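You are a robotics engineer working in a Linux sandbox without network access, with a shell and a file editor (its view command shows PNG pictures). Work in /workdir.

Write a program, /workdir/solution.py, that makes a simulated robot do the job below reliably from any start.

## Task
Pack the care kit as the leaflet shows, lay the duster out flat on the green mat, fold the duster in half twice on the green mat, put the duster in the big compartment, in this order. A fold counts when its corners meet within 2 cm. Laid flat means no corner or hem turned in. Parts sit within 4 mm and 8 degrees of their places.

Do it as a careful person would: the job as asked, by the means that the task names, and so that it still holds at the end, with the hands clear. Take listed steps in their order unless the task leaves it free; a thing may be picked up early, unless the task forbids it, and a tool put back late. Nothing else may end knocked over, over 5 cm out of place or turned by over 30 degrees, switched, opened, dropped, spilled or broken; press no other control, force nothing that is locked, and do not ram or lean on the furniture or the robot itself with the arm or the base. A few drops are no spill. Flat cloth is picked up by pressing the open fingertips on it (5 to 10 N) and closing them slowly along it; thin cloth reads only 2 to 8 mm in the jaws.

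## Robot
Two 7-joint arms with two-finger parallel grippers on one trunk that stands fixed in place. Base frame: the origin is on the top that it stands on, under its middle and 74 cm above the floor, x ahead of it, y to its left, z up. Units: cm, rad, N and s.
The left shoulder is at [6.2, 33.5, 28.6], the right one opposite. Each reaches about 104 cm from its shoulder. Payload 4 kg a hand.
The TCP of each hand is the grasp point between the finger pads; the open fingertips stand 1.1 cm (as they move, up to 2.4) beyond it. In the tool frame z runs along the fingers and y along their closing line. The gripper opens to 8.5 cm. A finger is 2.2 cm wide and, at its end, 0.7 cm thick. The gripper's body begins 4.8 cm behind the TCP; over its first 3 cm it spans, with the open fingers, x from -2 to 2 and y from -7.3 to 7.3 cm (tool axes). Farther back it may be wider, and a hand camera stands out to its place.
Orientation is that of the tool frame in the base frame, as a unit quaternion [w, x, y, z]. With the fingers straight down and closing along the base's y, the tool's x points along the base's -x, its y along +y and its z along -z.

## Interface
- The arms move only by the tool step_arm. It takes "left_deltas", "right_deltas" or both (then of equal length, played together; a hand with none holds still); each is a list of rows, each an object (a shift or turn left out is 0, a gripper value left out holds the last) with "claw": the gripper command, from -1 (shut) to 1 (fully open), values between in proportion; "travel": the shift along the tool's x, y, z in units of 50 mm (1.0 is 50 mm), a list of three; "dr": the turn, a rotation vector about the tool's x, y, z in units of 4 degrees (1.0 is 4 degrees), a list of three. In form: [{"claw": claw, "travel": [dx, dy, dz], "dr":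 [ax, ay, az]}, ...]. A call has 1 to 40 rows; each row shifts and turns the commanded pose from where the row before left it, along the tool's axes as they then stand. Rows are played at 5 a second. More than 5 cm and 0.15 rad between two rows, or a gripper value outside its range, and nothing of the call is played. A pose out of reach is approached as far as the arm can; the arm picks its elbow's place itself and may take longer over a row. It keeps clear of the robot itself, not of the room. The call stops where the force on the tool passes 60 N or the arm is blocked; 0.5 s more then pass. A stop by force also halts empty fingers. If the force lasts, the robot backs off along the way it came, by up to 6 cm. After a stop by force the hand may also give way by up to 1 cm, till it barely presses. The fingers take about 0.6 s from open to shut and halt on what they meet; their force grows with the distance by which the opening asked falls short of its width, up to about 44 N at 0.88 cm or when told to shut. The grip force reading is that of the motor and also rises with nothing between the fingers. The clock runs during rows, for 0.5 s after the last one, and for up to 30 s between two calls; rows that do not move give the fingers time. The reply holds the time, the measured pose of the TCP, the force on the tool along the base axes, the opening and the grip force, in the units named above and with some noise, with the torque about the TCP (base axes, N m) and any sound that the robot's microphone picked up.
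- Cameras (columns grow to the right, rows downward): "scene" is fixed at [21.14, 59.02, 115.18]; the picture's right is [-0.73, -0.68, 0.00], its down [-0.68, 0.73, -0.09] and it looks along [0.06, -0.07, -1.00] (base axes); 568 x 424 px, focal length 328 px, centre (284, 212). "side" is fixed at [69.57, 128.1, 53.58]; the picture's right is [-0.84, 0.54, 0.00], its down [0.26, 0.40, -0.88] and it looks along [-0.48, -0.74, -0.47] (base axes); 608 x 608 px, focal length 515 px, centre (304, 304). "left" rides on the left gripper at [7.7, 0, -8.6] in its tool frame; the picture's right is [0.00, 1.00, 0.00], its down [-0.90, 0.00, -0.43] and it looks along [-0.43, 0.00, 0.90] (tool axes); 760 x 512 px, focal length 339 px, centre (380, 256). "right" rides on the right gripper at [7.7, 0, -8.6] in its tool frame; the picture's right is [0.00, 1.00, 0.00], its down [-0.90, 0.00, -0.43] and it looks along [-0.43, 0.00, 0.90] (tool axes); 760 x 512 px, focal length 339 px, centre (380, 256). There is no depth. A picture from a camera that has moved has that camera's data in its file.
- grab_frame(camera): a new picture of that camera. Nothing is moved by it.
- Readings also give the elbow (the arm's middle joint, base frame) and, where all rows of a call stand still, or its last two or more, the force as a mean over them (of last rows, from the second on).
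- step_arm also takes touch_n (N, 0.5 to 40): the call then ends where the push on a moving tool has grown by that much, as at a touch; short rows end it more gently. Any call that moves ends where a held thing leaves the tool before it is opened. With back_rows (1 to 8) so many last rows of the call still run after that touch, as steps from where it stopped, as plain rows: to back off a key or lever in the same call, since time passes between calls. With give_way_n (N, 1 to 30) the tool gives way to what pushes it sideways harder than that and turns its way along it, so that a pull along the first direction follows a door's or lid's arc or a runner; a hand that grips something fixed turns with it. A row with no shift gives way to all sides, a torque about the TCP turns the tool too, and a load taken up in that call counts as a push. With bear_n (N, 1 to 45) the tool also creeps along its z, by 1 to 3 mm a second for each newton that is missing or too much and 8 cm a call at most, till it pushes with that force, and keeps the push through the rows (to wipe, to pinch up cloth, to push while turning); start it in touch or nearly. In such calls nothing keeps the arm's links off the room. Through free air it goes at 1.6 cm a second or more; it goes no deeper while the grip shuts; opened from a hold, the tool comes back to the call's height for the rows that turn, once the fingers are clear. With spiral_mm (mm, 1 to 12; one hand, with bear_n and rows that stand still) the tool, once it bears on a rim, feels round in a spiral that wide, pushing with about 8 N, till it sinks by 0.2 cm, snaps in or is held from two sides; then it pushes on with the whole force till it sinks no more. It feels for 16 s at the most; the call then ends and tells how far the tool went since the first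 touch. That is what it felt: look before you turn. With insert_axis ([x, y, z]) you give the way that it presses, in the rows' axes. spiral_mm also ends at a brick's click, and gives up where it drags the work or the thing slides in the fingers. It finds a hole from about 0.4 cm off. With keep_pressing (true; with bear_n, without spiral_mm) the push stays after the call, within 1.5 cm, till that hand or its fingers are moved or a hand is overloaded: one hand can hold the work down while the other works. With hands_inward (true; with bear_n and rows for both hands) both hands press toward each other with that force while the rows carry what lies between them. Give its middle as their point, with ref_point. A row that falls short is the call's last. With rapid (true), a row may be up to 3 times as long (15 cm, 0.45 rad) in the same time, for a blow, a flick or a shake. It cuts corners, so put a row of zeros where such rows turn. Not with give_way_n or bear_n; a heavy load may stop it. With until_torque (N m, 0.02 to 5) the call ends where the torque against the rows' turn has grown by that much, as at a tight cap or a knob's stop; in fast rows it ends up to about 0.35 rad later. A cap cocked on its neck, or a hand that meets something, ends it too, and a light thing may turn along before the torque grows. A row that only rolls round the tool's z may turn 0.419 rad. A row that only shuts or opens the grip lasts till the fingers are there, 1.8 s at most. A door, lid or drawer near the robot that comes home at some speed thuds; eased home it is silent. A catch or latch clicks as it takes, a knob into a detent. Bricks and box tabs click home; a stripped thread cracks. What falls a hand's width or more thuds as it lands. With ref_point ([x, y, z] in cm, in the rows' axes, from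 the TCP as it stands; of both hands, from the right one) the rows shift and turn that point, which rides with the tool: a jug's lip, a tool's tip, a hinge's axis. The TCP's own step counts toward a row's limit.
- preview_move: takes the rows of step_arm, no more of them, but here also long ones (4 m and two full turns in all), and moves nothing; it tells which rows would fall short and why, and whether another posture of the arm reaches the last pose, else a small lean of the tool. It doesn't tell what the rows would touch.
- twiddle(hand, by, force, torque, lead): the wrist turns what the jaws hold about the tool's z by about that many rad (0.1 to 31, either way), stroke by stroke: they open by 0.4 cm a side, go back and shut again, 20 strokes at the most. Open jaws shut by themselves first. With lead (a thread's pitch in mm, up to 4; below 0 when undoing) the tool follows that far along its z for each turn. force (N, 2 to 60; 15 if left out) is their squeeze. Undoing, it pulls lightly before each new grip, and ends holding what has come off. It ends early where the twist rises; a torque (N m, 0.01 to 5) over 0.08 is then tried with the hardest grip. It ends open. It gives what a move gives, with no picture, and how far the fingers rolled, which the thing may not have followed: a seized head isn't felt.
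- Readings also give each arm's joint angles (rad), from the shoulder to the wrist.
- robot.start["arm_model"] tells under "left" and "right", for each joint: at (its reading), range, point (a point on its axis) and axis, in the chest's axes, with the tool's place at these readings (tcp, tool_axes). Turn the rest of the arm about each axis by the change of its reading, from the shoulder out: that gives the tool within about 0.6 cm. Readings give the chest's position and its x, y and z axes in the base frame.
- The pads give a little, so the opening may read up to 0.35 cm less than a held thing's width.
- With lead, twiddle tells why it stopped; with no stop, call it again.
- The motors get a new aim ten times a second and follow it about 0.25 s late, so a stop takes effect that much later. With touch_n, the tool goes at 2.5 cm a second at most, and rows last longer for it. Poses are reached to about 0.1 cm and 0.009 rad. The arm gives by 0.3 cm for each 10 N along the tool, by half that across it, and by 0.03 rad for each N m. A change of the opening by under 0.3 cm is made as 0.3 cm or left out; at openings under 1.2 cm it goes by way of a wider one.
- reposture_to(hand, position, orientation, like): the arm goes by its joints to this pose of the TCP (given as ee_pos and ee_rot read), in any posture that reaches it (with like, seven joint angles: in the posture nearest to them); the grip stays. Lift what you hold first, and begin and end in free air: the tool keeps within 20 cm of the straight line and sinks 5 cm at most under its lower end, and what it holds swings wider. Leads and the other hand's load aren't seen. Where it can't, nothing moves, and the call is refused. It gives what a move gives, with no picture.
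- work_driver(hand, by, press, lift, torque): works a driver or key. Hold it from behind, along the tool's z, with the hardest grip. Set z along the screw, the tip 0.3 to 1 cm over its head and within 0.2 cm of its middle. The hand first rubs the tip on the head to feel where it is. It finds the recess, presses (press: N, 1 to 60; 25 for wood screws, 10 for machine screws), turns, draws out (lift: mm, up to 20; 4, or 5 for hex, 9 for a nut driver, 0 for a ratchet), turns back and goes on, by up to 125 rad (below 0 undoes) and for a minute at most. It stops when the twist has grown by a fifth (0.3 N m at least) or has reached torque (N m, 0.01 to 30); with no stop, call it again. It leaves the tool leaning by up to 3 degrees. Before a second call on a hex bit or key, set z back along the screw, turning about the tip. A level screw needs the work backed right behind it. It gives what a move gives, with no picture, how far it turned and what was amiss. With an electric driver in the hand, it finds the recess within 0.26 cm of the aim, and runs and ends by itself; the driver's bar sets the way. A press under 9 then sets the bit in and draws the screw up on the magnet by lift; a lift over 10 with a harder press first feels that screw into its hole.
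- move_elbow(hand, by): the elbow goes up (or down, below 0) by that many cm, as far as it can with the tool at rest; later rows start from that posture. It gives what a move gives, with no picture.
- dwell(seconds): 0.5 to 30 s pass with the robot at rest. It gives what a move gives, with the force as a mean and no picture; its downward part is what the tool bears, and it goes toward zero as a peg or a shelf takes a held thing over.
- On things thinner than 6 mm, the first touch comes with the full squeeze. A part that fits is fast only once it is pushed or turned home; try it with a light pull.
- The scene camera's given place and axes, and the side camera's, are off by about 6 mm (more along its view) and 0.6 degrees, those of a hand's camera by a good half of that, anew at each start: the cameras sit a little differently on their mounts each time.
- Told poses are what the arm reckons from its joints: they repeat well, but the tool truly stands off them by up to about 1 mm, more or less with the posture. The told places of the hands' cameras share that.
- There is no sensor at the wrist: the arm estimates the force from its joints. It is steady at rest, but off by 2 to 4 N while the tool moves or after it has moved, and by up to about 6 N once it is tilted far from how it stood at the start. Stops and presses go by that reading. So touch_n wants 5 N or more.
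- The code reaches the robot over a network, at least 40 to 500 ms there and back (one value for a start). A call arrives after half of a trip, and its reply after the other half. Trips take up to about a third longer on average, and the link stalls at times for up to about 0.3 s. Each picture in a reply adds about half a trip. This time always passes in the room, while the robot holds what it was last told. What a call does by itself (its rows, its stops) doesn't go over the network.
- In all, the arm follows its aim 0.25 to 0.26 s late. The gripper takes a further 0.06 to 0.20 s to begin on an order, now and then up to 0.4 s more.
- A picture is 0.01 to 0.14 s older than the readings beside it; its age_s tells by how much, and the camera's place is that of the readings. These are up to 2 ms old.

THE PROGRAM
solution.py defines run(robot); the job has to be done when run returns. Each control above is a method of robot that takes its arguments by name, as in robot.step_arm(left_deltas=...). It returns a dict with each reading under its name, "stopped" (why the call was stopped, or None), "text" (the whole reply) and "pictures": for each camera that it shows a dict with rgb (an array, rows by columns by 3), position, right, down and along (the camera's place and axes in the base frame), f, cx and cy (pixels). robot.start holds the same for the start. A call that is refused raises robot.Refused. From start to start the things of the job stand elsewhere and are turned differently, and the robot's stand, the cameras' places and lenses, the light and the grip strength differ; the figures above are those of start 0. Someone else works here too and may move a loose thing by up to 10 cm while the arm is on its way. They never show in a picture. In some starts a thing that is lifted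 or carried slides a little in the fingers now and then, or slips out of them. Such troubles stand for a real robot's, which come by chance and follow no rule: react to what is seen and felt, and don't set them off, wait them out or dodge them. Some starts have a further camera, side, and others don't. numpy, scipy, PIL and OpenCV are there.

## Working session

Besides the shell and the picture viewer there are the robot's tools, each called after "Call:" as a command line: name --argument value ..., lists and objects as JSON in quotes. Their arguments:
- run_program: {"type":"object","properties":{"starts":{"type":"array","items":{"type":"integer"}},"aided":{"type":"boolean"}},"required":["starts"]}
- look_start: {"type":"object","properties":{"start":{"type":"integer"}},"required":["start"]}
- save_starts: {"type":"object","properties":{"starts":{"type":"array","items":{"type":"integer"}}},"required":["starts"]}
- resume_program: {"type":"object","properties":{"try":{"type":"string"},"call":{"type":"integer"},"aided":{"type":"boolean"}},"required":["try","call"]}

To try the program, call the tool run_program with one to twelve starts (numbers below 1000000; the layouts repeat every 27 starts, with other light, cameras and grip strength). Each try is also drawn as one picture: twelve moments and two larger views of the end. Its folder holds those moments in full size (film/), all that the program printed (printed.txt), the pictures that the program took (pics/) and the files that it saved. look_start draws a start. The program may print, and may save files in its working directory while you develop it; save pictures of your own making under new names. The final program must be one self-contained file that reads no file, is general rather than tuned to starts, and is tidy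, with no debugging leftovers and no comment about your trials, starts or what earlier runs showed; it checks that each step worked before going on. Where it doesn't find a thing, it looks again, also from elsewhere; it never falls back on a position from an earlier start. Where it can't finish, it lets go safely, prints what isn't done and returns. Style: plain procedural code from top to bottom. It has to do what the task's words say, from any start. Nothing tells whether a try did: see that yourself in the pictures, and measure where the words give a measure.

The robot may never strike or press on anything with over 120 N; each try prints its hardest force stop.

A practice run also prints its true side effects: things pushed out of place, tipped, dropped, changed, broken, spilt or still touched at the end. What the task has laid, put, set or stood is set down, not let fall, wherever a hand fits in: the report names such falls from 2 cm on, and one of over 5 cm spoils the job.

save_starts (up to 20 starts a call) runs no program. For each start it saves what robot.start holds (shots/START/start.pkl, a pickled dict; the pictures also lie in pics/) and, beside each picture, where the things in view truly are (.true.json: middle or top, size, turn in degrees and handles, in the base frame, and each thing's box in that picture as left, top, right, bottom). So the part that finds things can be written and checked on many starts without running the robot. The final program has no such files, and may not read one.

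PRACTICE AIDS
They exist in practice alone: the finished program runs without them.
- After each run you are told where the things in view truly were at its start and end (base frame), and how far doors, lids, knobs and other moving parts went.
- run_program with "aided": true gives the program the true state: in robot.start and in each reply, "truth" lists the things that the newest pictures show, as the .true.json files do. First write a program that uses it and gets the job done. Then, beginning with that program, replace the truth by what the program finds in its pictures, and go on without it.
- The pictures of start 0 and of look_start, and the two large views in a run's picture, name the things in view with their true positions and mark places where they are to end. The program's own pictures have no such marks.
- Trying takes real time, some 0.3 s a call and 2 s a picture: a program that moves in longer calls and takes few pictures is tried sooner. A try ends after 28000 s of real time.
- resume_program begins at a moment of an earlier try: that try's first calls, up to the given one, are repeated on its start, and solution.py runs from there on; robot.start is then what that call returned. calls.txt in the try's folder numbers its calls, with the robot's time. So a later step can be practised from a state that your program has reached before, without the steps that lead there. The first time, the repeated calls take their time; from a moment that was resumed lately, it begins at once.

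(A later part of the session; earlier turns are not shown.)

```bash
cd /workdir; ls; wc -l src/*.py; cat src/head.py src/motion.py
```

```text
dev
layouts.txt
pics
runs
shots
solution.py
src
start0
  561 src/cloth.py
   18 src/head.py
   48 src/kin.py
  210 src/kit.py
  269 src/motion.py
   35 src/move0.py
  299 src/pack.py
  118 src/see.py
 1558 total
import contextlib
import functools
import itertools

import cv2
import numpy as np
from scipy import ndimage, optimize
from scipy.spatial import distance
from scipy.spatial.transform import Rotation

HANDS = ("left", "right")
S = {}


class Unfinished(Exception):
    """A step that could not be done."""



# ---------------------------------------------------------------- poses and moves
# A pose is [x, y, z, yaw, lean_x, lean_y]: the fingers point down, tipped toward the lean by its length in rad.
# At yaw 0 the hand camera looks toward +x and the fingers close along y.

UPPER_ARM, FOREARM, WRIST, TIP = 42.1, 31.4, 31.0, 2.35
HAND_SPOTS = np.array([[0, 0, -WRIST], [0, 0, -23], [0, 0, -16], [0, 0, -9], [0, 4, -6], [0, -4, -6], [7.7, 0, -8.6], [0, 0, 0]])
OFF_COLUMN = np.array([17, 15, 13.5, 10.5, 9.3, 9.3, 10.5, 7.5])
RADII = np.array([6.5, 6, 5.5, 4.8, 3, 3, 4, 2] + [6.5] * 6)


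def rot(v):
    return Rotation.from_rotvec(np.asarray(v, float)).as_matrix()


def rotvec(R):
    return Rotation.from_matrix(R).as_rotvec()


def unit(v):
    v = np.asarray(v, float)
    return v / (np.linalg.norm(v) + 1e-12)


def heading(angle):
    return np.array([np.cos(angle), np.sin(angle)])


def bearing(v):
    return np.arctan2(v[1], v[0])


def wrap(angle, period=2 * np.pi):
    return (angle + period / 2) % period - period / 2


def pose(xy, z, yaw, lean=(0, 0)):
    return np.array([xy[0], xy[1], z, yaw, lean[0], lean[1]], float)


def raised(p, dz):
    return p + [0, 0, dz, 0, 0, 0]


def shifted(p, xy):
    return p + [xy[0], xy[1], 0, 0, 0, 0]


def axes(p):
    return rot([p[5], -p[4], 0]) @ rot([0, 0, p[3]]) @ np.diag([-1.0, 1.0, -1.0])


def place_of(numbers):
    """The place for a shift and a rotation vector, six numbers in all."""
    place = np.eye(4)
    place[:3, :3], place[:3, 3] = rot(numbers[3:]), numbers[:3]
    return place


def flat_place(xy, z, yaw):
    return place_of([xy[0], xy[1], z, 0, 0, yaw])


def carried(place, points):
    return np.asarray(points, float) @ place[:3, :3].T + place[:3, 3]


def fingertips(gap):
    """How far the fingertips stand beyond the TCP at this opening."""
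    return np.sqrt(5.7 ** 2 - (gap / 2 - 0.6) ** 2) - 3.3


def tips_of(p):
    return p[:3] + TIP * axes(p)[:, 2]


def tool_place(p):
    place = np.eye(4)
    place[:3, :3], place[:3, 3] = axes(p), p[:3]
    return place


def pose_of(xyz, R, yaw_near):
    lean = unit(R[:2, 2]) * np.arctan2(np.linalg.norm(R[:2, 2]), -R[2, 2])
    yaw = bearing(-(rot([-lean[1], lean[0], 0]) @ R)[:, 0])
    return pose(xyz, xyz[2], yaw_near + wrap(yaw - yaw_near), lean)


def measured(hand):
    """The pose that the arm reports, with the yaw unwound to match its last joint."""
    reply = S["reply"]
    xyz = np.array(reply[hand + "_ee_pos"])
    R = Rotation.from_quat(np.roll(reply[hand + "_ee_rot"], -1)).as_matrix()
    joint = reply[hand + "_joint angles"][6] * (-1 if hand == "left" else 1)
    return pose_of(xyz, R, bearing(xyz - WRIST * R[:, 2] - S["shoulder"][hand]) - np.pi + joint)


def opening(hand):
    return S["reply"][hand + "_opening"]


def force(hand):
    return np.array(S["reply"][hand + "_contact_force"])


def rows_along(poses, gaps=None):
    """step_arm rows that lead through the poses, one row for each after the first."""
    rows = []
    for i in range(1, len(poses)):
        R = axes(poses[i - 1])
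        row = {"travel": (R.T @ (poses[i][:3] - poses[i - 1][:3]) / 5).tolist(),
               "dr": (rotvec(R.T @ axes(poses[i])) / np.radians(4)).tolist()}
        if gaps is not None:
            row["claw"] = float(np.clip(gaps[i - 1] / 4.25 - 1, -1, 1))
        rows.append(row)
    return rows


def move(paths, step=4.0, gap=None, **options):
    """Plays straight legs through each hand's waypoints, the hands in step. Tells whether no stop came."""
    paths = {h: np.vstack([S["aim"][h], p]) for h, p in paths.items()}
    dense = {h: [p[0]] for h, p in paths.items()}
    for leg in range(1, len(next(iter(paths.values())))):
        count = max(1, int(np.ceil(row_count(np.array([p[leg] - p[leg - 1] for p in paths.values()]), step).max() - 1e-6)))
        while max(np.linalg.norm(rotvec(axes(a).T @ axes(b))) for p in paths.values()
                  for a, b in itertools.pairwise(np.linspace(p[leg - 1], p[leg], count + 1))) > 0.148:
            count += 1
        for h, p in paths.items():
            dense[h] += list(np.linspace(p[leg - 1], p[leg], count + 1)[1:])
    total = len(next(iter(dense.values()))) - 1
    gaps = None if gap is None else np.interp(np.linspace(0, 1, total), np.linspace(0, 1, np.size(gap)), np.ravel(gap))
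    rows = {h: rows_along(d, gaps) for h, d in dense.items()}
    for first in range(0, total, 40):
        S["reply"] = S["robot"].step_arm(**{h + "_deltas": r[first:first + 40] for h, r in rows.items()}, **options)
        short = False
        for h in paths:
            S["aim"][h] = dense[h][min(first + 40, total)]
            off = measured(h) - S["aim"][h]
            short |= np.linalg.norm(off[:3]) > 1.2 or np.abs(off[3:]).max() > 0.08
        log("move", {h: (S["aim"][h], measured(h) - S["aim"][h], force(h), opening(h), S["reply"][h + "_joint angles"], S["reply"][h + "_elbow"]) for h in paths}, S["reply"]["stopped"])  # DEV
        trace({h: (dense[h][first:first + 41], S["reply"][h + "_joint angles"]) for h in paths})  # DEV
        if S["reply"]["stopped"] or short:
            log("SHORT", {h: (S["aim"][h], measured(h), S["reply"][h + "_joint angles"]) for h in paths}, S["reply"]["stopped"], remarks())  # DEV
            for h in paths:
                S["aim"][h] = measured(h)
            return False
    return True


def grip(hands, gap):
    S["reply"] = S["robot"].step_arm(**{h + "_deltas": [{"claw": float(np.clip(gap / 4.25 - 1, -1, 1))}] for h in hands})


def other(hand):
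    return HANDS[hand == "left"]


def placed(poses, spots):
    """Where the spots of the tool lie at each of the poses."""
    zero = np.zeros(len(poses))
    R = (Rotation.from_rotvec(np.c_[poses[:, 5], -poses[:, 4], zero]) * Rotation.from_rotvec(np.c_[zero, zero, poses[:, 3]])).as_matrix()
    return poses[:, None, :3] + (np.asarray(spots) * [-1, 1, -1]) @ R.transpose(0, 2, 1)


def skeleton(hand, poses):
    """Points along the arm at each pose, with the elbow up: the wrist comes first and the elbow last."""
    spots, top = placed(poses, HAND_SPOTS), S["shoulder"][hand]
    wrist = spots[:, 0]
    reach = np.linalg.norm(wrist - top, axis=1, keepdims=True)
    out = (wrist - top) / reach
    up = ([0, 0, 1] - out * out[:, 2:]) / np.sqrt(1.0001 - out[:, 2:] ** 2)
    along = np.clip((UPPER_ARM ** 2 - FOREARM ** 2 + reach ** 2) / (2 * reach), 0, UPPER_ARM)
    elbow = top + along * out + np.sqrt(UPPER_ARM ** 2 - along ** 2) * up
    links = [end + (elbow - end) * share for end, share in ((top, 0.25), (top, 0.5), (top, 0.75), (wrist, 0.33), (wrist, 0.67), (top, 1))]
    return np.concatenate([spots, np.stack(links, 1)], 1)


def strain(hand, poses, beside):
    """For each pose, by how many cm it misses being easy: in reach, off the joints' ends, the left column and the other arm."""
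    arm, top = skeleton(hand, poses), S["shoulder"][hand]
    wrist = arm[:, 0] - top
    reach = np.linalg.norm(wrist, axis=1)
    forward = np.sum((arm[:, -1] - top)[:, :2] * heading(bearing(wrist.T)).T, axis=1)
    turn = np.abs(poses[:, 3] - bearing(wrist.T) + np.pi)
    spots = arm[:, :len(HAND_SPOTS)]
    bend = np.sum((arm[:, -1] - spots[:, 0]) * (spots[:, -1] - spots[:, 0]), axis=1) / FOREARM
    column = (OFF_COLUMN - np.linalg.norm(spots[..., :2] - S["shoulder"]["left"][:2], axis=2)) * (spots[..., 2] < 42)
    apart = distance.cdist(arm.reshape(-1, 3), skeleton(other(hand), beside[None])[0]).reshape(len(poses), len(RADII), -1)
    overlap = (RADII + RADII[:, None] - apart).max((1, 2))
    return np.maximum(0, [26.5 - reach, reach - 71.5, 6 - forward, 30 * (turn - 2.75), bend - 11, column.max(1), overlap]).sum(0)


def eased(hand, p, beside):
    """The pose, leaned about the fingertips as little as is needed to make it easy."""
    if strain(hand, p[None], beside)[0] == 0:
        return p
    best = p
    for size in (1.1, 0.25, 0.06):
        poses = np.tile(best, (121, 1))
        poses[:, 4:] += np.mgrid[-1:1:11j, -1:1:11j].reshape(2, -1).T * size
        poses[:, :3] += tips_of(p) - placed(poses, [(0, 0, TIP)])[:, 0]
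        best = poses[np.argmin(strain(hand, poses, beside) + 4 * np.sum((poses[:, 4:] - p[4:]) ** 2, axis=1))]
    return best


def both_eased(poses):
    """The poses of one hand or of both, eased with the other hand where it will be."""
    now = dict(S["aim"], **poses)
    for hand in sorted(poses, reverse=True) * len(poses):
        now[hand] = eased(hand, poses[hand], now[other(hand)])
    return {hand: now[hand] for hand in poses}


def glide(paths, step=4.0, **options):
    """Like move, but the hands lean on the way wherever they have to."""
    out = {h: [S["aim"][h]] for h in paths}
    full = {h: [S["aim"][h]] + list(p) for h, p in paths.items()}
    for leg in range(1, len(next(iter(full.values())))):
        spans = np.array([p[leg] - p[leg - 1] for p in full.values()])
        shares = np.linspace(0, 1, 1 + int(np.ceil(row_count(spans, 2.5).max() / 2 + 1e-6)))[1:]
        marks = [both_eased({h: p[leg - 1] + t * (p[leg] - p[leg - 1]) for h, p in full.items()}) for t in shares]
        marks = {h: np.array([out[h][-1]] + [m[h] for m in marks]) for h in paths}
        cost = np.r_[0, np.cumsum(np.max([row_count(np.diff(m, axis=0), step) for m in marks.values()], axis=0) + 1e-9)]
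        at = np.linspace(0, cost[-1], int(np.ceil(cost[-1])) + 1)[1:]
        for h, m in marks.items():
            out[h] += list(np.column_stack([np.interp(at, cost, m[:, k]) for k in range(6)]))
    return move({h: p[1:] for h, p in out.items()}, step=4.9, **options)


def row_count(spans, step):
    return np.maximum(np.linalg.norm(spans[:, :3], axis=1) / step, np.linalg.norm(spans[:, 3:], axis=1) / 0.135)


def joint_signs(hand):
    return np.array([1, 1, -1, 1, -1, 1, -1]) * np.where(np.arange(7) % 2, 1, 1 if hand == "right" else -1)


def chain(angles):
    """The turn made by joints that roll and bend in turn."""
    return functools.reduce(np.matmul, [rot((0, q, 0) if k % 2 else (0, 0, q)) for k, q in enumerate(angles)])


def raise_elbows():
    """Brings an elbow that has swung aside back over its arm. The hand has to be in free air."""
    for hand in HANDS:
        now, joints = measured(hand), S["reply"][hand + "_joint angles"]
        wrist, elbow = skeleton(hand, now[None])[0, [0, -1]] - S["shoulder"][hand]
        if np.linalg.norm(elbow + S["shoulder"][hand] - S["reply"][hand + "_elbow"]) > 7 and now[2] > 9:
            out, signs = unit(wrist[:2]), joint_signs(hand)
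            like = [bearing(out), np.arctan2(elbow[:2] @ out, elbow[2]), 0, np.arccos(unit(elbow) @ unit(wrist - elbow))]
            roll, bend, spin = Rotation.from_matrix(chain(like).T @ chain(signs * joints)).as_euler("ZYZ")
            if abs(roll) > np.pi / 2:
                roll, bend, spin = wrap(roll + np.pi), -bend, wrap(spin + np.pi)
            before = joints, S["reply"]["clock"], signs * (like + [roll, bend, spin])  # DEV
            with contextlib.suppress(S["robot"].Refused):
                S["reply"] = S["robot"].reposture_to(hand=hand, position=S["reply"][hand + "_ee_pos"], orientation=S["reply"][hand + "_ee_rot"],
                                                     like=(signs * (like + [roll, bend, spin])).tolist())
            S["aim"][hand] = measured(hand)
            log("elbow", hand, before, S["reply"][hand + "_joint angles"], elbow + S["shoulder"][hand] - S["reply"][hand + "_elbow"], remarks())  # DEV


def begin(robot):
    S.update(robot=robot, reply=robot.start, mount={}, white={}, shoulder={})
    for hand in HANDS:
        joints = np.add(robot.start["arm_model"][hand]["point"], robot.start["chest position"])
        S["shoulder"][hand] = np.r_[joints[0, :2], joints[1, 2]]
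    S["aim"] = {hand: measured(hand) for hand in HANDS}
```

```bash
cd /workdir; cat src/cloth.py
```

```text
# ---------------------------------------------------------------- seeing the duster
# An outline is a counter-clockwise ring of points, STEP apart. A tip is a convex corner of it.
SIDE, CELL, STEP = 29.8, 0.15, 0.25
SIGN = {"left": 1, "right": -1}


def across(v):
    return np.array([-v[1], v[0]])


def park(hand):
    fly(pose((32, -18), 22, -np.pi / 2) if hand == "right" else pose((32, 68), 28, -2.2), hand)


def overview(shift):
    """Two pictures from high over the table in front of the left arm, with the right arm out of the way."""
    park("right")
    views = []
    for spot, yaw in (((26, 18.5), -np.pi / 2), ((30, -20.5), -np.pi)):
        fly(pose(S["shoulder"]["left"][:2] + spot + shift, 35, yaw), gap=8.5)
        raise_elbows()
        views.append(picture())
    return views


def map_of(views, colour, corner, size, z):
    """The cells of the plane at height z that have the colour in every view that shows them."""
    return np.fmin.reduce([from_above(view, mask_of(view, colour), corner, size, z, CELL) for view in views]) > 0.5


def largest_patch(mask):
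    rings = cv2.findContours(np.uint8(mask), cv2.RETR_EXTERNAL, cv2.CHAIN_APPROX_NONE)[0]
    return max(rings, key=cv2.contourArea, default=np.zeros((1, 1, 2), np.int32))[:, 0, ::-1]


def find_mat():
    """Finds the middle of the green mat and the table's front edge."""
    for shift in ((0, 0), (7, 0), (4, 10)):
        views, corner = overview(shift), S["shoulder"]["left"][:2] - (20, 40)
        green, pale = [map_of(views, colour, corner, (90, 90), 0.1) for colour in ("mat", "table")]
        ring = largest_patch(cv2.morphologyEx(np.uint8(green), cv2.MORPH_OPEN, np.ones((9, 9))))
        low, high = ring.min(0), ring.max(0)
        beyond = pale[high[0] + 6:, low[1]:high[1] + 1].mean(1) < 0.5
        if np.all(np.abs((high - low) * CELL - 2 * MAT_HALF) < 2) and beyond.any():
            S["mat"], S["edge"] = corner + CELL * (low + high) / 2, corner[0] + CELL * (high[0] + 6 + beyond.argmax())
            log("MAT", S["mat"], S["edge"], truth("green mat") and truth("green mat")["top"])  # DEV
            return
    raise Unfinished("the green mat was not found")


def outline_in(views, z):
    """The outline of the duster at the height z, on the table or in the big compartment, or None."""
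    corner = np.array([0, S["mat"][1] - 56])
    size = (S["edge"] + 5, S["case"][1, 3] + CASE_SIZE[1] / 2 - corner[1])
    brown, orange, bright = [map_of(views, colour, corner, size, z) for colour in ("brown", "orange", "bright")]
    cells = corner + CELL * np.dstack(np.indices(brown.shape))
    x, y = np.moveaxis((cells - S["case"][:2, 3]) @ S["case"][:2, :2], -1, 0)
    by_case = orange & ((x > DIVIDER_X) | (y < -CASE_SIZE[1] / 2))
    mask = np.where(y > -CASE_SIZE[1] / 2 - 0.6, by_case, np.where(cells[..., 0] < S["edge"] - 0.4, brown, bright | orange))
    ring = corner + CELL * largest_patch(cv2.morphologyEx(np.uint8(mask), cv2.MORPH_OPEN, np.ones((3, 3))))
    if abs(area(ring)) < 40:
        return None
    ring = ndimage.gaussian_filter1d(ring[::int(np.sign(area(ring)))], 1.5, axis=0, mode="wrap")
    run = np.r_[0, np.cumsum(np.linalg.norm(np.diff(ring, axis=0), axis=1))]
    return np.column_stack([np.interp(np.arange(0, run[-1], STEP), run, c) for c in ring.T])


def area(ring):
    return cv2.contourArea(ring.astype(np.float32), oriented=True)


def tips_on(ring):
    """The outline's tips, each with its index, point, angle, way into the cloth and the ways of its two sides."""
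    def arm(sign, near, far):
        ways = np.roll(ring, -sign * far, 0) - np.roll(ring, -sign * near, 0)
        return np.arctan2(ways[:, 1], ways[:, 0])

    sharp = (arm(-1, 0, 10) - arm(1, 0, 10)) % (2 * np.pi)
    ahead, behind = arm(1, 3, 18), arm(-1, 3, 18)
    angle = (behind - ahead + 0.5) % (2 * np.pi) - 0.5
    peaks = np.flatnonzero((sharp == ndimage.minimum_filter1d(sharp, 21, mode="wrap")) & (sharp < 2.5))
    return [dict(k=k, at=ring[k], angle=angle[k], way=heading(ahead[k] + angle[k] / 2), ahead=heading(ahead[k]), behind=heading(behind[k]))
            for k in peaks]


def bow(ring, a, b):
    """How far the outline strays from the straight line on its way from one tip to another."""
    between = np.roll(ring, -a["k"], 0)[:(b["k"] - a["k"]) % len(ring) + 1]
    return np.abs((between - a["at"]) @ across(unit(b["at"] - a["at"]))).max()


def look_at_compartment():
    views = [view_from(compartment() + shift, 24, yaw) for shift, yaw in (((0, 3), -np.pi / 2), ((-2, -6), -np.pi))]
    case_in(views)
    return views


def look_at_duster(z, in_case):
    """The duster's outline at the height z. Looks from elsewhere while it is not seen."""
    for attempt, shift in enumerate(((0, 0), (7, 0), (4, 10), (4, -8))):
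        views = (look_at_compartment() if in_case or attempt else []) + overview(shift)
        S["last views"] = views[-2:]  # DEV
        ring = outline_in(views, z)
        if ring is not None:
            return ring
    raise Unfinished("the duster was not found")


def box_of(ring):
    """The corners of the four-sided figure that fits the outline's sides, counter-clockwise from the near right one."""
    corners = cv2.boxPoints(cv2.minAreaRect(ring.astype(np.float32))).astype(float)
    corners = corners[np.argsort(bearing((corners - corners.mean(0)).T))]
    for _ in range(2):
        lines = []
        for a, b in zip(corners, np.roll(corners, -1, 0)):
            along, off = (ring - a) @ (b - a) / np.sum((b - a) ** 2), (ring - a) @ across(unit(b - a))
            side = ring[(np.abs(along - 0.5) < 0.4) & (np.abs(off) < 4)]
            line = cv2.fitLine(np.float32(side if len(side) > 9 else [a, b]), cv2.DIST_HUBER, 0.2, 0.01, 0.01).ravel()
            lines.append(np.r_[across(line[:2]), across(line[:2]) @ line[2:]])
        corners = np.array([np.linalg.lstsq(np.array([p, q])[:, :2], [p[2], q[2]], rcond=None)[0] for p, q in zip(np.roll(lines, 1, 0), lines)])
    return corners


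def has_shape(ring, size, short, over, blunt):
    """Whether the outline is a rectangle of this size along x and y, with its sides short or over and its corners blunt by no more."""
    corners = box_of(ring)
    off = np.linalg.norm(np.roll(corners, -1, 0) - corners, axis=1) - np.tile(size, 2)
    log("shape?", size, area(ring) / np.prod(size), area(ring) / area(corners), off, distance.cdist(corners, ring).min(1))  # DEV
    return -short < off.min() and off.max() < over and distance.cdist(corners, ring).min(1).max() < blunt and area(ring) > 0.96 * area(corners)


def compartment():
    return carried(S["case"], np.r_[COMPARTMENT, 0])[:2]


def put_in(ring):
    return np.abs((ring - compartment()) @ S["case"][:2, :2]).max() < 9.4


# ---------------------------------------------------------------- handling the duster

def surface(point):
    return MAT_Z if np.all(np.abs(point - S["mat"]) < MAT_HALF) else ground_at(np.r_[point, 0])


def upright_at(point, z, yaw):
    return pose(point, z + TIP, yaw)


def low_pose(hand, point, z, yaw, beside, slack):
    """The easiest pose with both shut fingertips at the point and the height z, within about the slack of the yaw; its cost first."""
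    swing, lean = [a.ravel() for a in np.meshgrid(np.linspace(-1.2, 1.2, 17), np.linspace(-0.75, 0.75, 21))]
    way = heading(yaw + swing).T
    back = TIP * np.sin(lean) - np.clip(lean * 2, -0.5, 0.5)
    poses = np.column_stack([point - way * back[:, None], z + TIP * np.cos(lean) + 1.1 * np.abs(np.sin(lean)), yaw + swing, way * lean[:, None]])
    cost = 3 * strain(hand, poses, beside) + 3 * np.abs(lean) + 0.5 * np.abs(swing) + 4 * np.maximum(0, np.abs(swing) - slack)
    return cost.min(), poses[cost.argmin()]


def tipped(point, z, yaw, lean):
    """The pose with the shut fingertips at the point and the height z."""
    p = pose((0, 0), 0, yaw, lean)
    p[:3] = np.r_[point, z] - tips_of(p)
    return p


def held():
    return [hand for hand in HANDS if 0.12 < opening(hand) < 2]


def come_down(poses, gap):
    """Brings the hands over the poses and down to them. Tells whether they got there."""
    for hand in sorted(poses):
        fly(raised(poses[hand], 10), hand, gap=gap)
    raise_elbows()
    return all(move({h: [raised(p, z) for z in heights] for h, p in poses.items()}) for heights in ((10, 5), (3, 1.5, 0.6, 0)))


def pinch(poses, gap, ways=None):
    """Presses the open fingertips on the cloth, shuts them at the poses and lifts a little. Returns the hands that hold cloth.

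    With a way into the cloth, the inner fingertip stays put while the outer one comes from beyond the edge.
    """
    gaps, paths = gap * np.r_[1, np.linspace(1, 0, 7), 0, 0], {}
    for hand, p in poses.items():
        back = -ways[hand] / 2 if ways else np.zeros(2)
        paths[hand] = [shifted(p + np.r_[(TIP - fingertips(g)) * axes(p)[:, 2], 0, 0, 0], g * back) for g in gaps]
    if not come_down({h: raised(path[0], 0.2) for h, path in paths.items()}, gap):
        return []
    if not move(paths, gap=gaps, bear_n=7):
        grip(poses, 0)
    log("pinched", {h: (opening(h), force(h)[2], measured(h)[2] - poses[h][2]) for h in poses})  # DEV
    move({h: [raised(p, 2.5)] for h, p in poses.items()}, step=1)
    S["aim"].update({h: measured(h) for h in poses})
    rel("lifted")  # DEV
    return held()


def stroke(point, shift, gap):
    """Presses the left fingertips lightly on the cloth at the point and draws it along by the shift."""
    tight = min((point, point + shift), key=lambda spot: np.linalg.norm(spot - S["shoulder"]["left"][:2]))
    plans = [low_pose("left", tight, surface(point), yaw, S["aim"]["right"], 0.3) for yaw in wrap(bearing(shift), np.pi) + np.arange(-2, 1) * np.pi]
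    p = shifted(min(plans, key=lambda plan: plan[0])[1], point - tight)
    p[:3] += (TIP - fingertips(gap)) * axes(p)[:, 2]
    fly(raised(p, 8), gap=gap)
    move({"left": [raised(p, 2), raised(p, 1), raised(p, 0.4)]})
    move({"left": [raised(p, 0.4)] * 2 + [shifted(raised(p, 0.4), shift)]}, step=0.5, bear_n=4)
    log("stroked", point, shift, force("left"))  # DEV
    glide({"left": [raised(S["aim"]["left"], 9)]}, step=3)


def let_go(hands, gap=3.0, sweeps=None):
    """Opens the fingers, sweeps the loose flap outward with them, draws them off along themselves and lifts the hands."""
    grip(hands, gap)
    if sweeps:
        move({h: [shifted(S["aim"][h], sweeps[h])] for h in hands}, step=1)
    back = {h: S["aim"][h] - np.r_[4 * axes(S["aim"][h])[:, 2], 0, 0, 0] for h in hands}
    glide({h: [p, raised(p, 6)] for h, p in back.items()}, step=2.5)


def set_down(hands):
    """Lowers what the hands still hold, over the table, and lets go."""
    if held():
        spots = {h: np.minimum(tips_of(S["aim"][h])[:2], (S["edge"] - 8, np.inf)) for h in held()}
        glide({h: [upright_at(spots[h], z, S["aim"][h][3]) for z in (tips_of(S["aim"][h])[2], surface(spots[h]) + 1.5)] for h in spots}, step=3)
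    let_go(hands)


def span_now():
    return tips_of(S["aim"]["left"])[:2] - tips_of(S["aim"]["right"])[:2]


def stretch(most):
    """Moves the hands apart until the cloth between them is taut, by so much at most. Returns a span that leaves it a little slack."""
    before = span_now()  # DEV
    move({h: [shifted(S["aim"][h], (0, SIGN[h] * most / 2))] for h in HANDS}, step=0.4, touch_n=6)
    log("stretched", np.linalg.norm(before), np.linalg.norm(span_now()), {h: (force(h), opening(h)) for h in HANDS}, S["reply"]["stopped"])  # DEV
    return np.linalg.norm(span_now()) - 1


# ---------------------------------------------------------------- opening the duster out
# What trails last when hanging cloth is drawn onto the table is a corner. With one corner held and any other spot, it is the next corner.

def easy_yaw(yaw):
    return np.clip(yaw, -4.0, -0.6)


def trail(hand):
    """Lets the duster hang from one hand and draws it down along the table, toward that hand's side."""
    let_go([other(hand)])
    park(other(hand))
    now, way = S["aim"][hand], ((-19, 38), (-16, 32), (-5, 17), (14, 3), (20, 1.5))
    path = [upright_at((S["edge"] - 16, S["mat"][1] - 14 + SIGN[hand] * y), z, easy_yaw(now[3])) for y, z in way]
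    glide({hand: [upright_at(np.minimum(now[:2], (S["edge"] - 8, np.inf)), max(now[2], 24), now[3])] + path}, step=3.5)
    dus("trailed")  # DEV


def spread():
    """Lets the duster hang taut between the hands and draws it over the table's front edge toward the robot. Tells whether both held on."""
    line, middle = span_now(), np.mean([tips_of(S["aim"][h])[:2] for h in HANDS], axis=0)
    span, turn, edge = np.linalg.norm(line), wrap(np.pi / 2 - bearing(line)), S["edge"]
    hang, yaws = np.array([edge - 9, S["mat"][1] - 13]), {h: (S["aim"][h][3], easy_yaw(S["aim"][h][3] + turn)) for h in HANDS}
    if not glide({h: [upright_at(middle + t * (hang - middle) + SIGN[h] * span / 2 * heading(bearing(line) + t * turn), z, np.interp(t, (0, 1), yaws[h]))
                      for t, z in ((0, 12), (0.25, 22), (0.5, 28), (0.75, 31), (1, 32))] for h in HANDS}):
        return False
    span = stretch(38 - span)
    dus("hanging")  # DEV
    right = np.array([max(14, edge - 29.5), min(S["mat"][1] + 1 - span, 21)])
    ends, way = {"right": right, "left": right + (0, span)}, ((edge - 9, 32), (edge + 2, 32), (edge + 1, 20), (edge - 9, 9), (22, 3))
    last = {"left": raised(S["aim"]["left"], 99)}
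    for hand in ("right", "left"):
        last[hand] = low_pose(hand, ends[hand], 1.5, yaws[hand][1], raised(last[other(hand)], 6), 0.6)[1]
    return len(held()) == 2 and glide({h: [upright_at((x, ends[h][1]), z, last[h][3]) for x, z in way] + [last[h]] for h in HANDS}, step=3)


def pinch_point(ring, tip, side):
    """A point beside one side of the tip, deep enough to keep the pinch's crease away from a corner, and off the table's edge."""
    points = tip["at"] + 6 * heading(bearing(side) + np.linspace(0.5, 1.3, 9) * wrap(bearing(tip["way"]) - bearing(side))).T
    point = max(points, key=lambda point: min(2.1, cv2.pointPolygonTest(np.float32(ring), tuple(point), True)))
    return np.minimum(point, (S["edge"] - 3.5, np.inf))


def plan_pinch(hand, ring, trailing, misses):
    """The pose for pinching behind a tip that is sharp, easy to reach and far along the trailing way; or None.

    The pinch is on the tip's side that does not lead to the other hand, so that the cloth will hang at its full width.
    """
    beside, best = S["aim"][other(hand)], (np.inf, None)
    for tip, name in itertools.product(tips_on(ring), ("ahead", "behind")):
        point = pinch_point(ring, tip, tip[name]) + np.random.uniform(-0.7, 0.7, 2) * min(misses, 1)
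        line = SIGN[hand] * (point - tips_of(beside)[:2]) if held() else np.array([0, 20])
        turn, inward = wrap(np.pi / 2 - bearing(line)), tip[name] @ unit(tips_of(beside)[:2] - tip["at"])
        for yaw in wrap(bearing(tip[name]) - np.pi / 2, np.pi) + np.arange(-2, 2) * np.pi:
            hard, p = low_pose(hand, point, surface(point), yaw, beside, 0.3)
            cost = (0.5 * hard + abs(easy_yaw(p[3] + turn) - p[3] - turn) + 3 * max(tip["angle"], 1.4) - tip["at"] @ trailing
                    + (max(0, np.linalg.norm(line) - 27) + 5 * inward) * trailing[0])
            if cost < best[0] and abs(turn) < 2.3 and np.linalg.norm(line) > 12 and strain(hand, p[None], beside)[0] < 1:
                best = cost, p
                S["chosen"] = {hand: tip}; S["spot"] = p  # DEV
    return best[1]


def look_beside(hand):
    """The free hand lets go and looks, while the other one holds on. Returns the outline, or None."""
    let_go([hand])
    if not fly(pose((33, S["mat"][1] + 10), 35, -np.pi / 2) if hand == "left" else pose((38, S["mat"][1] - 23), 35, -np.pi), hand, gap=8.5):
        return None
    raise_elbows()
    views = [picture(hand)]
    S["last views"] = views * 2  # DEV
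    return outline_in(views, 0.4)


def open_out(ring):
    """Hand over hand: one hand keeps its hold while the other takes the corner that trails, until a whole hem lies on the far side."""
    hand, trailing, misses, spreads = "left", np.zeros(2), 0, 0
    for _ in range(14):
        p = plan_pinch(hand, ring, trailing, misses) if spreads < 3 else None
        show(hand if p is not None else "none", ring, tips_on(ring), S.get("chosen"))  # DEV
        if p is not None:
            misses = 0 if hand in pinch({hand: p}, S["v"]["gap"] + 0.7 * min(misses, 3)) else misses + 1
        if len(held()) == 2 and spread():
            trailing, spreads = np.array([1, 0]), spreads + 1
            hand = hand if opening(hand) > max(0.38, opening(other(hand))) else other(hand)
        elif not held() or p is None and not spreads or misses > 3:
            break
        elif p is None or not misses:
            hand = other(held()[0])
            trailing, misses, spreads = np.array([0, SIGN[hand]]), 0, 0
            trail(other(hand))
        ring = look_beside(hand)
        seen(ring, 0, False)  # DEV
        if ring is None or far_hem(ring, 0):
            break
    set_down(HANDS)


# ---------------------------------------------------------------- laying the duster flat
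# A pinch creases the cloth, and a creased corner stays turned in. So the corners are slid over the table's edge and taken by their faces.

def far_hem(ring, slack):
    """The tips at the ends of a whole hem on the duster's far side, for each hand; or None. Slack, from 0 to 1, makes the test milder."""
    for a, b in itertools.permutations(tips_on(ring), 2):
        line = b["at"] - a["at"]
        square = all(1.2 - 0.1 * slack < tip["angle"] < 1.85 + 0.15 * slack for tip in (a, b))
        whole = 25.3 - 0.8 * slack < np.linalg.norm(line) < 31.5 and bow(ring, a, b) < 3.3 + 0.7 * slack
        if square and whole and unit(line)[1] > 0.75 - 0.05 * slack and area(ring) > 0.42 * SIDE ** 2:
            S["chosen"] = {"right": a, "left": b}  # DEV
            return {"right": a, "left": b}
    return None


def slide(starts, goals, turns):
    """Both hands press on the duster at their starts and slide it to their goals, each turning by so much."""
    marks = [both_eased({h: upright_at(starts[h] + t * (goals[h] - starts[h]), MAT_Z + 0.3, (t - 1) * turns[h] - np.pi / 2) for h in HANDS})
             for t in (0, 0, 0, 0.25, 0.5, 0.75, 1)]
    done = come_down(marks[0], 0) and move({h: [mark[h] for mark in marks] for h in HANDS}, step=0.8, bear_n=7)
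    dus("slid")  # DEV
    glide({h: [raised(S["aim"][h], 9)] for h in HANDS}, step=3)
    return done


def slide_hem(hem):
    """Slides the hem's corners over the table's front edge, where they are not over it yet, and draws it straight."""
    starts = {h: tip["at"] + 6.4 * tip["way"] for h, tip in hem.items()}
    y = np.clip(np.mean(list(starts.values()), axis=0)[1], 30, 38)
    goals = {h: np.array([starts[h][0] if hangs_over(hem[h]) else S["edge"] - 1.7, y + 10.1 * SIGN[h]]) for h in HANDS}
    slide(starts, goals, {h: np.clip(wrap(bearing((-1, -SIGN[h])) - bearing(hem[h]["way"])), -0.9, 0.9) for h in HANDS})


def hangs_over(tip):
    return tip["at"][0] > S["edge"] + 1.1


def at_edge(hand, y, z, gap):
    """The pose that points along the table's front edge, with the lower fingertip just off it at this y and z."""
    p = pose((S["edge"] + 1.7, y), z, SIGN[hand] * (np.pi / 2 - 0.25) - np.pi / 2, -1.05 * heading(SIGN[hand] * (np.pi / 2 - 0.25)))
    R = axes(p)
    p[:3] += gap / 2 * R[:, 1] * np.sign(R[2, 1]) - fingertips(gap) * R[:, 2]
    return p


def take_corners(ring, width):
    """Each hand comes from its side and shuts on the corner that hangs over the table's edge. Tells whether both hold."""
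    rim = ring[np.abs(ring[:, 0] - S["edge"] + 0.5) < 1, 1]
    log("rim", rim.min(initial=99), rim.max(initial=0))  # DEV
    if not len(rim) or not 0.8 < np.ptp(rim) / width < 1.15:
        return False
    sides, gaps = {"right": rim.min(), "left": rim.max()}, np.r_[np.linspace(8.5, 0, 10), 0, 0]
    outside = {h: at_edge(h, sides[h] + 2.5 * SIGN[h], -5, 8.5) for h in HANDS}
    for hand in HANDS:
        fly(raised(outside[hand], 14), hand, gap=8.5)
    raise_elbows()
    if move({h: [outside[h], shifted(outside[h], (0, -4.3 * SIGN[h]))] for h in HANDS}, step=1.5):
        move({h: [at_edge(h, sides[h] - 1.8 * SIGN[h], 0.2 - 5.2 * gap / 8.5, gap) for gap in gaps] for h in HANDS}, gap=gaps)
    rel("corners")  # DEV
    if len(held()) < 2:
        let_go(HANDS)
    return len(held()) == 2


def rolled(hand, point, z, roll, lean):
    """The pose of a hand that holds a corner from its side, turned over by the share roll, from 0 to 1."""
    return tipped(point, z, (SIGN[hand] * (0.5 - roll) - 0.5) * np.pi, (0, -SIGN[hand] * lean))


def turn_over():
    """Lifts the duster by its far corners, lets it hang and draws it over the table's edge onto the mat. Tells whether both held on."""
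    move({h: [raised(S["aim"][h], 4)] for h in HANDS}, step=1.5)
    span, edge, y = stretch(6), S["edge"], min(S["mat"][1] - 2.5, 44.5)

    def at(hand, x, y, z, roll, lean):
        return rolled(hand, (x, y + SIGN[hand] * span / 2), z, roll, lean)

    ends = np.array(list(itertools.product(np.arange(12, 20, 0.5), (0.9, 1.0, 1.08))))
    end, lean = ends[np.argmin(strain("right", np.array([at("right", x, y, 1.8, 0.95, lean) for x, lean in ends]), S["aim"]["left"]))]
    way = [(edge - 1, tips_of(S["aim"]["left"])[1] - span / 2, 12, 0.2, 1), (edge - 4, y, 24, 0.4, 0.95), (edge - 4, y, 32, 0.5, 0.9),
           (edge + 3, y, 31, 0.5, 0.9), (edge + 1, y, 20, 0.5, 0.9), (edge - 9, y, 9, 0.7, 0.8)]
    paths = {h: [at(h, *mark) for mark in way + [(end + 9, y, 4, 0.9, lean), (end, y, 1.8, 0.95, lean)]] for h, lean in zip(HANDS, (0.3, lean))}
    return len(held()) == 2 and glide(paths, step=3)


def lay_flat(ring):
    """Lays the duster out by its far hem."""
    for _ in range(3):
        hem = far_hem(ring, 1)
        if hem is None or all(map(hangs_over, hem.values())):
            break
        slide_hem(hem)
        ring = look_at_duster(0.2, False)
        show("slid", ring, tips_on(ring))  # DEV
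    if take_corners(ring, SIDE):
        if not turn_over() and held():
            trail(held()[0])
        dus("laid")  # DEV
        let_go(HANDS, 2.5)


def off_mat(corners):
    """The shift that brings the flat duster onto the mat, as far as the left arm's column allows."""
    low, high = corners.min(0), corners.max(0)
    least = np.maximum(S["mat"] - MAT_HALF, (S["shoulder"]["left"][0] + 5.3, 0))
    return np.maximum(least - low, np.minimum(0, S["mat"] + MAT_HALF - high))


def slide_onto_mat(corners):
    """Slides the flat duster by two spots behind its near hem."""
    line = unit(corners[3] - corners[0])
    start = (corners[0] + corners[3]) / 2 - 7 * across(line)
    goal = corners.mean(0) + off_mat(corners.mean(0) + SIDE / 2 * np.array([(-1, -1), (1, 1)])) + (7 - SIDE / 2, 0)
    slide({h: start + 9 * SIGN[h] * line for h in HANDS}, {h: goal + (0, 9 * SIGN[h]) for h in HANDS},
          dict.fromkeys(HANDS, np.pi / 2 - bearing(line)))


# ---------------------------------------------------------------- folding

def side_tip(corners, k):
    """The middle of the side that follows the corner k, and the way into the cloth from there."""
    a, b = corners[k], corners[(k + 1) % 4]
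    return (a + b) / 2, across(unit(b - a))


def first_fold(corners):
    """Both hands lift the duster by the ends of its middle line and lay the two hanging halves down together on the mat.

    Then they turn the strip, closed side to the right, and lay it with one end over the table's edge, ready for the second fold.
    """
    right, left = [far + unit(near - far) * (SIDE + np.linalg.norm(near - far)) / 4 for near, far in (corners[:2], corners[:1:-1])]
    way, half, drop = unit(left - right), np.linalg.norm(left - right) / 2 - 1.4, (SIDE - S["v"]["g1"]) / 2
    poses = {"left": low_pose("left", left - 1.4 * way, MAT_Z, bearing(-way) - np.pi, S["aim"]["right"], 0)[1]}
    poses["right"] = low_pose("right", right + 1.4 * way, MAT_Z, bearing(-way), poses["left"], 0)[1]

    def lay(hand, hems, turn, forward):
        line, yaw = SIGN[hand] * half * heading(np.pi / 2 + turn), turn - np.pi * (1 + SIGN[hand] / 2)
        marks = (-3, drop + 3, 0), (-1, drop - 1, 0.1), (0.45 * drop, 0.62 * drop, 0.3), (0.8 * drop, 0.25 * drop + 0.5, 0.5), (drop, 1.3, 0.6)
        return [tipped(hems + line + x * forward, z, yaw, -lean * forward) for x, z, lean in marks]

    on_mat, by_edge = S["mat"] + (2.3, -2), np.array([S["edge"] + 2.7 - SIDE / 2, S["mat"][1] - 1.5])
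    paths = {}
    for hand in HANDS:
        first = lay(hand, on_mat, 0, np.array([1, 0]))
        turning = [lay(hand, on_mat + t * (by_edge - on_mat), t * np.pi / 2, heading(-t * np.pi / 2))[0] for t in (0, 0.25, 0.5, 0.75)]
        paths[hand] = [raised(poses[hand], drop + 3)] + first, first[-2:0:-1] + turning + lay(hand, by_edge, np.pi / 2, np.array([0, -1]))
    if len(pinch(poses, S["v"]["g1"])) == 2 and all(glide({h: paths[h][k] for h in HANDS}, step=2.5) and dus("laid") for k in (0, 1)):
        let_go(HANDS, 2.5, {h: (0, -2) for h in HANDS})
    else:
        set_down(HANDS)


def second_fold(ring):
    """Both hands take the strip's end that hangs over the table's edge, and turn it over onto the near end."""
    corners = box_of(ring)
    along = unit(corners[1] - corners[0])
    if not take_corners(ring, SIDE / 2):
        return
    paths = {}
    for hand in HANDS:
        start = tips_of(S["aim"][hand])[:2]
        shift = (SIDE - 2 * (start - corners[0]) @ along) * along
        paths[hand] = [rolled(hand, start + t * shift, z, roll, 1.05) for t, z, roll in
                       ((0, 3, 0.1), (0.15, 7, 0.25), (0.4, 9.5, 0.45), (0.65, 8.5, 0.65), (0.87, 5, 0.82), (1, 2, 0.93))]
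    if glide(paths, step=2):
        dus("held")  # DEV
        let_go(HANDS, 2.2)
    else:
        set_down(HANDS)


def put_away(corners):
    """The left hand draws the folded duster by its closed left side over the wall into the big compartment."""
    start, way = side_tip(corners, 2)
    point, middle = start + 2.9 * way, compartment()
    p = low_pose("left", point, surface(point), bearing(way) - np.pi / 2, S["aim"]["right"], 0)[1]
    tips = tips_of(p)
    p[4:] += 0.5 * way
    p[:3] += tips - tips_of(p)
    way_over = [upright_at(point + (0, 5), 4.2, p[3])] + [upright_at(middle + (0, y), z, -np.pi) for y, z in ((-16, 7), (-6, 7), (2, 4.5))]
    path = [q for q in way_over if q[1] > point[1] + 2 and q[1] < middle[1] + 3] + [upright_at(middle + (0, 6.5), 2.3, -np.pi)]
    if pinch({"left": p}, 5.2, {"left": way}) and glide({"left": path}, step=1.8):
        dus("put")  # DEV
        let_go(["left"])
        dus("released")  # DEV
        stroke(middle - (3, 0), np.array([0, -S["v"]["back"]]), 0)
    else:
        set_down(["left"])


def duster_job():
    """Takes the next step that the duster's look calls for, until it lies folded twice in the big compartment."""
    folds, taken, stuck = 0, False, 0
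    for _ in range(40):
        ring = look_at_duster(0.4 + 0.4 * folds, taken)
        corners = box_of(ring)
        seen(ring, folds, taken)  # DEV
        flat, off = has_shape(ring, (SIDE, SIDE), 1.5, 1.2, 1.1), np.abs(off_mat(corners)).max()
        if folds == 2 and has_shape(ring, (SIDE / 2, SIDE / 2), 3 if taken else 2, 2.6 if taken else 1.6, 2.2):
            if put_in(ring):
                return
            show("put", ring)  # DEV
            look_at_compartment()
            put_away(corners)
            taken = True
        elif folds and has_shape(ring, (SIDE / 2, SIDE), 2, 1.2, 2):
            show("fold2", ring)  # DEV
            second_fold(corners)
            folds = 2
        elif flat and off < 1.5:
            show("fold1", ring)  # DEV
            first_fold(corners)
            folds = 1
        elif flat and off < 6:
            show("slide", ring)  # DEV
            slide_onto_mat(corners)
        elif stuck < 2 and far_hem(ring, 1):
            show("hem", ring, tips_on(ring), S["chosen"])  # DEV
            folds, taken, stuck = 0, False, stuck + (not lay_flat(far_hem(ring, 1)))
        else:
            open_out(ring)
            folds, taken, stuck = 0, False, 0
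    raise Unfinished("the duster is not folded twice and in the big compartment")
```

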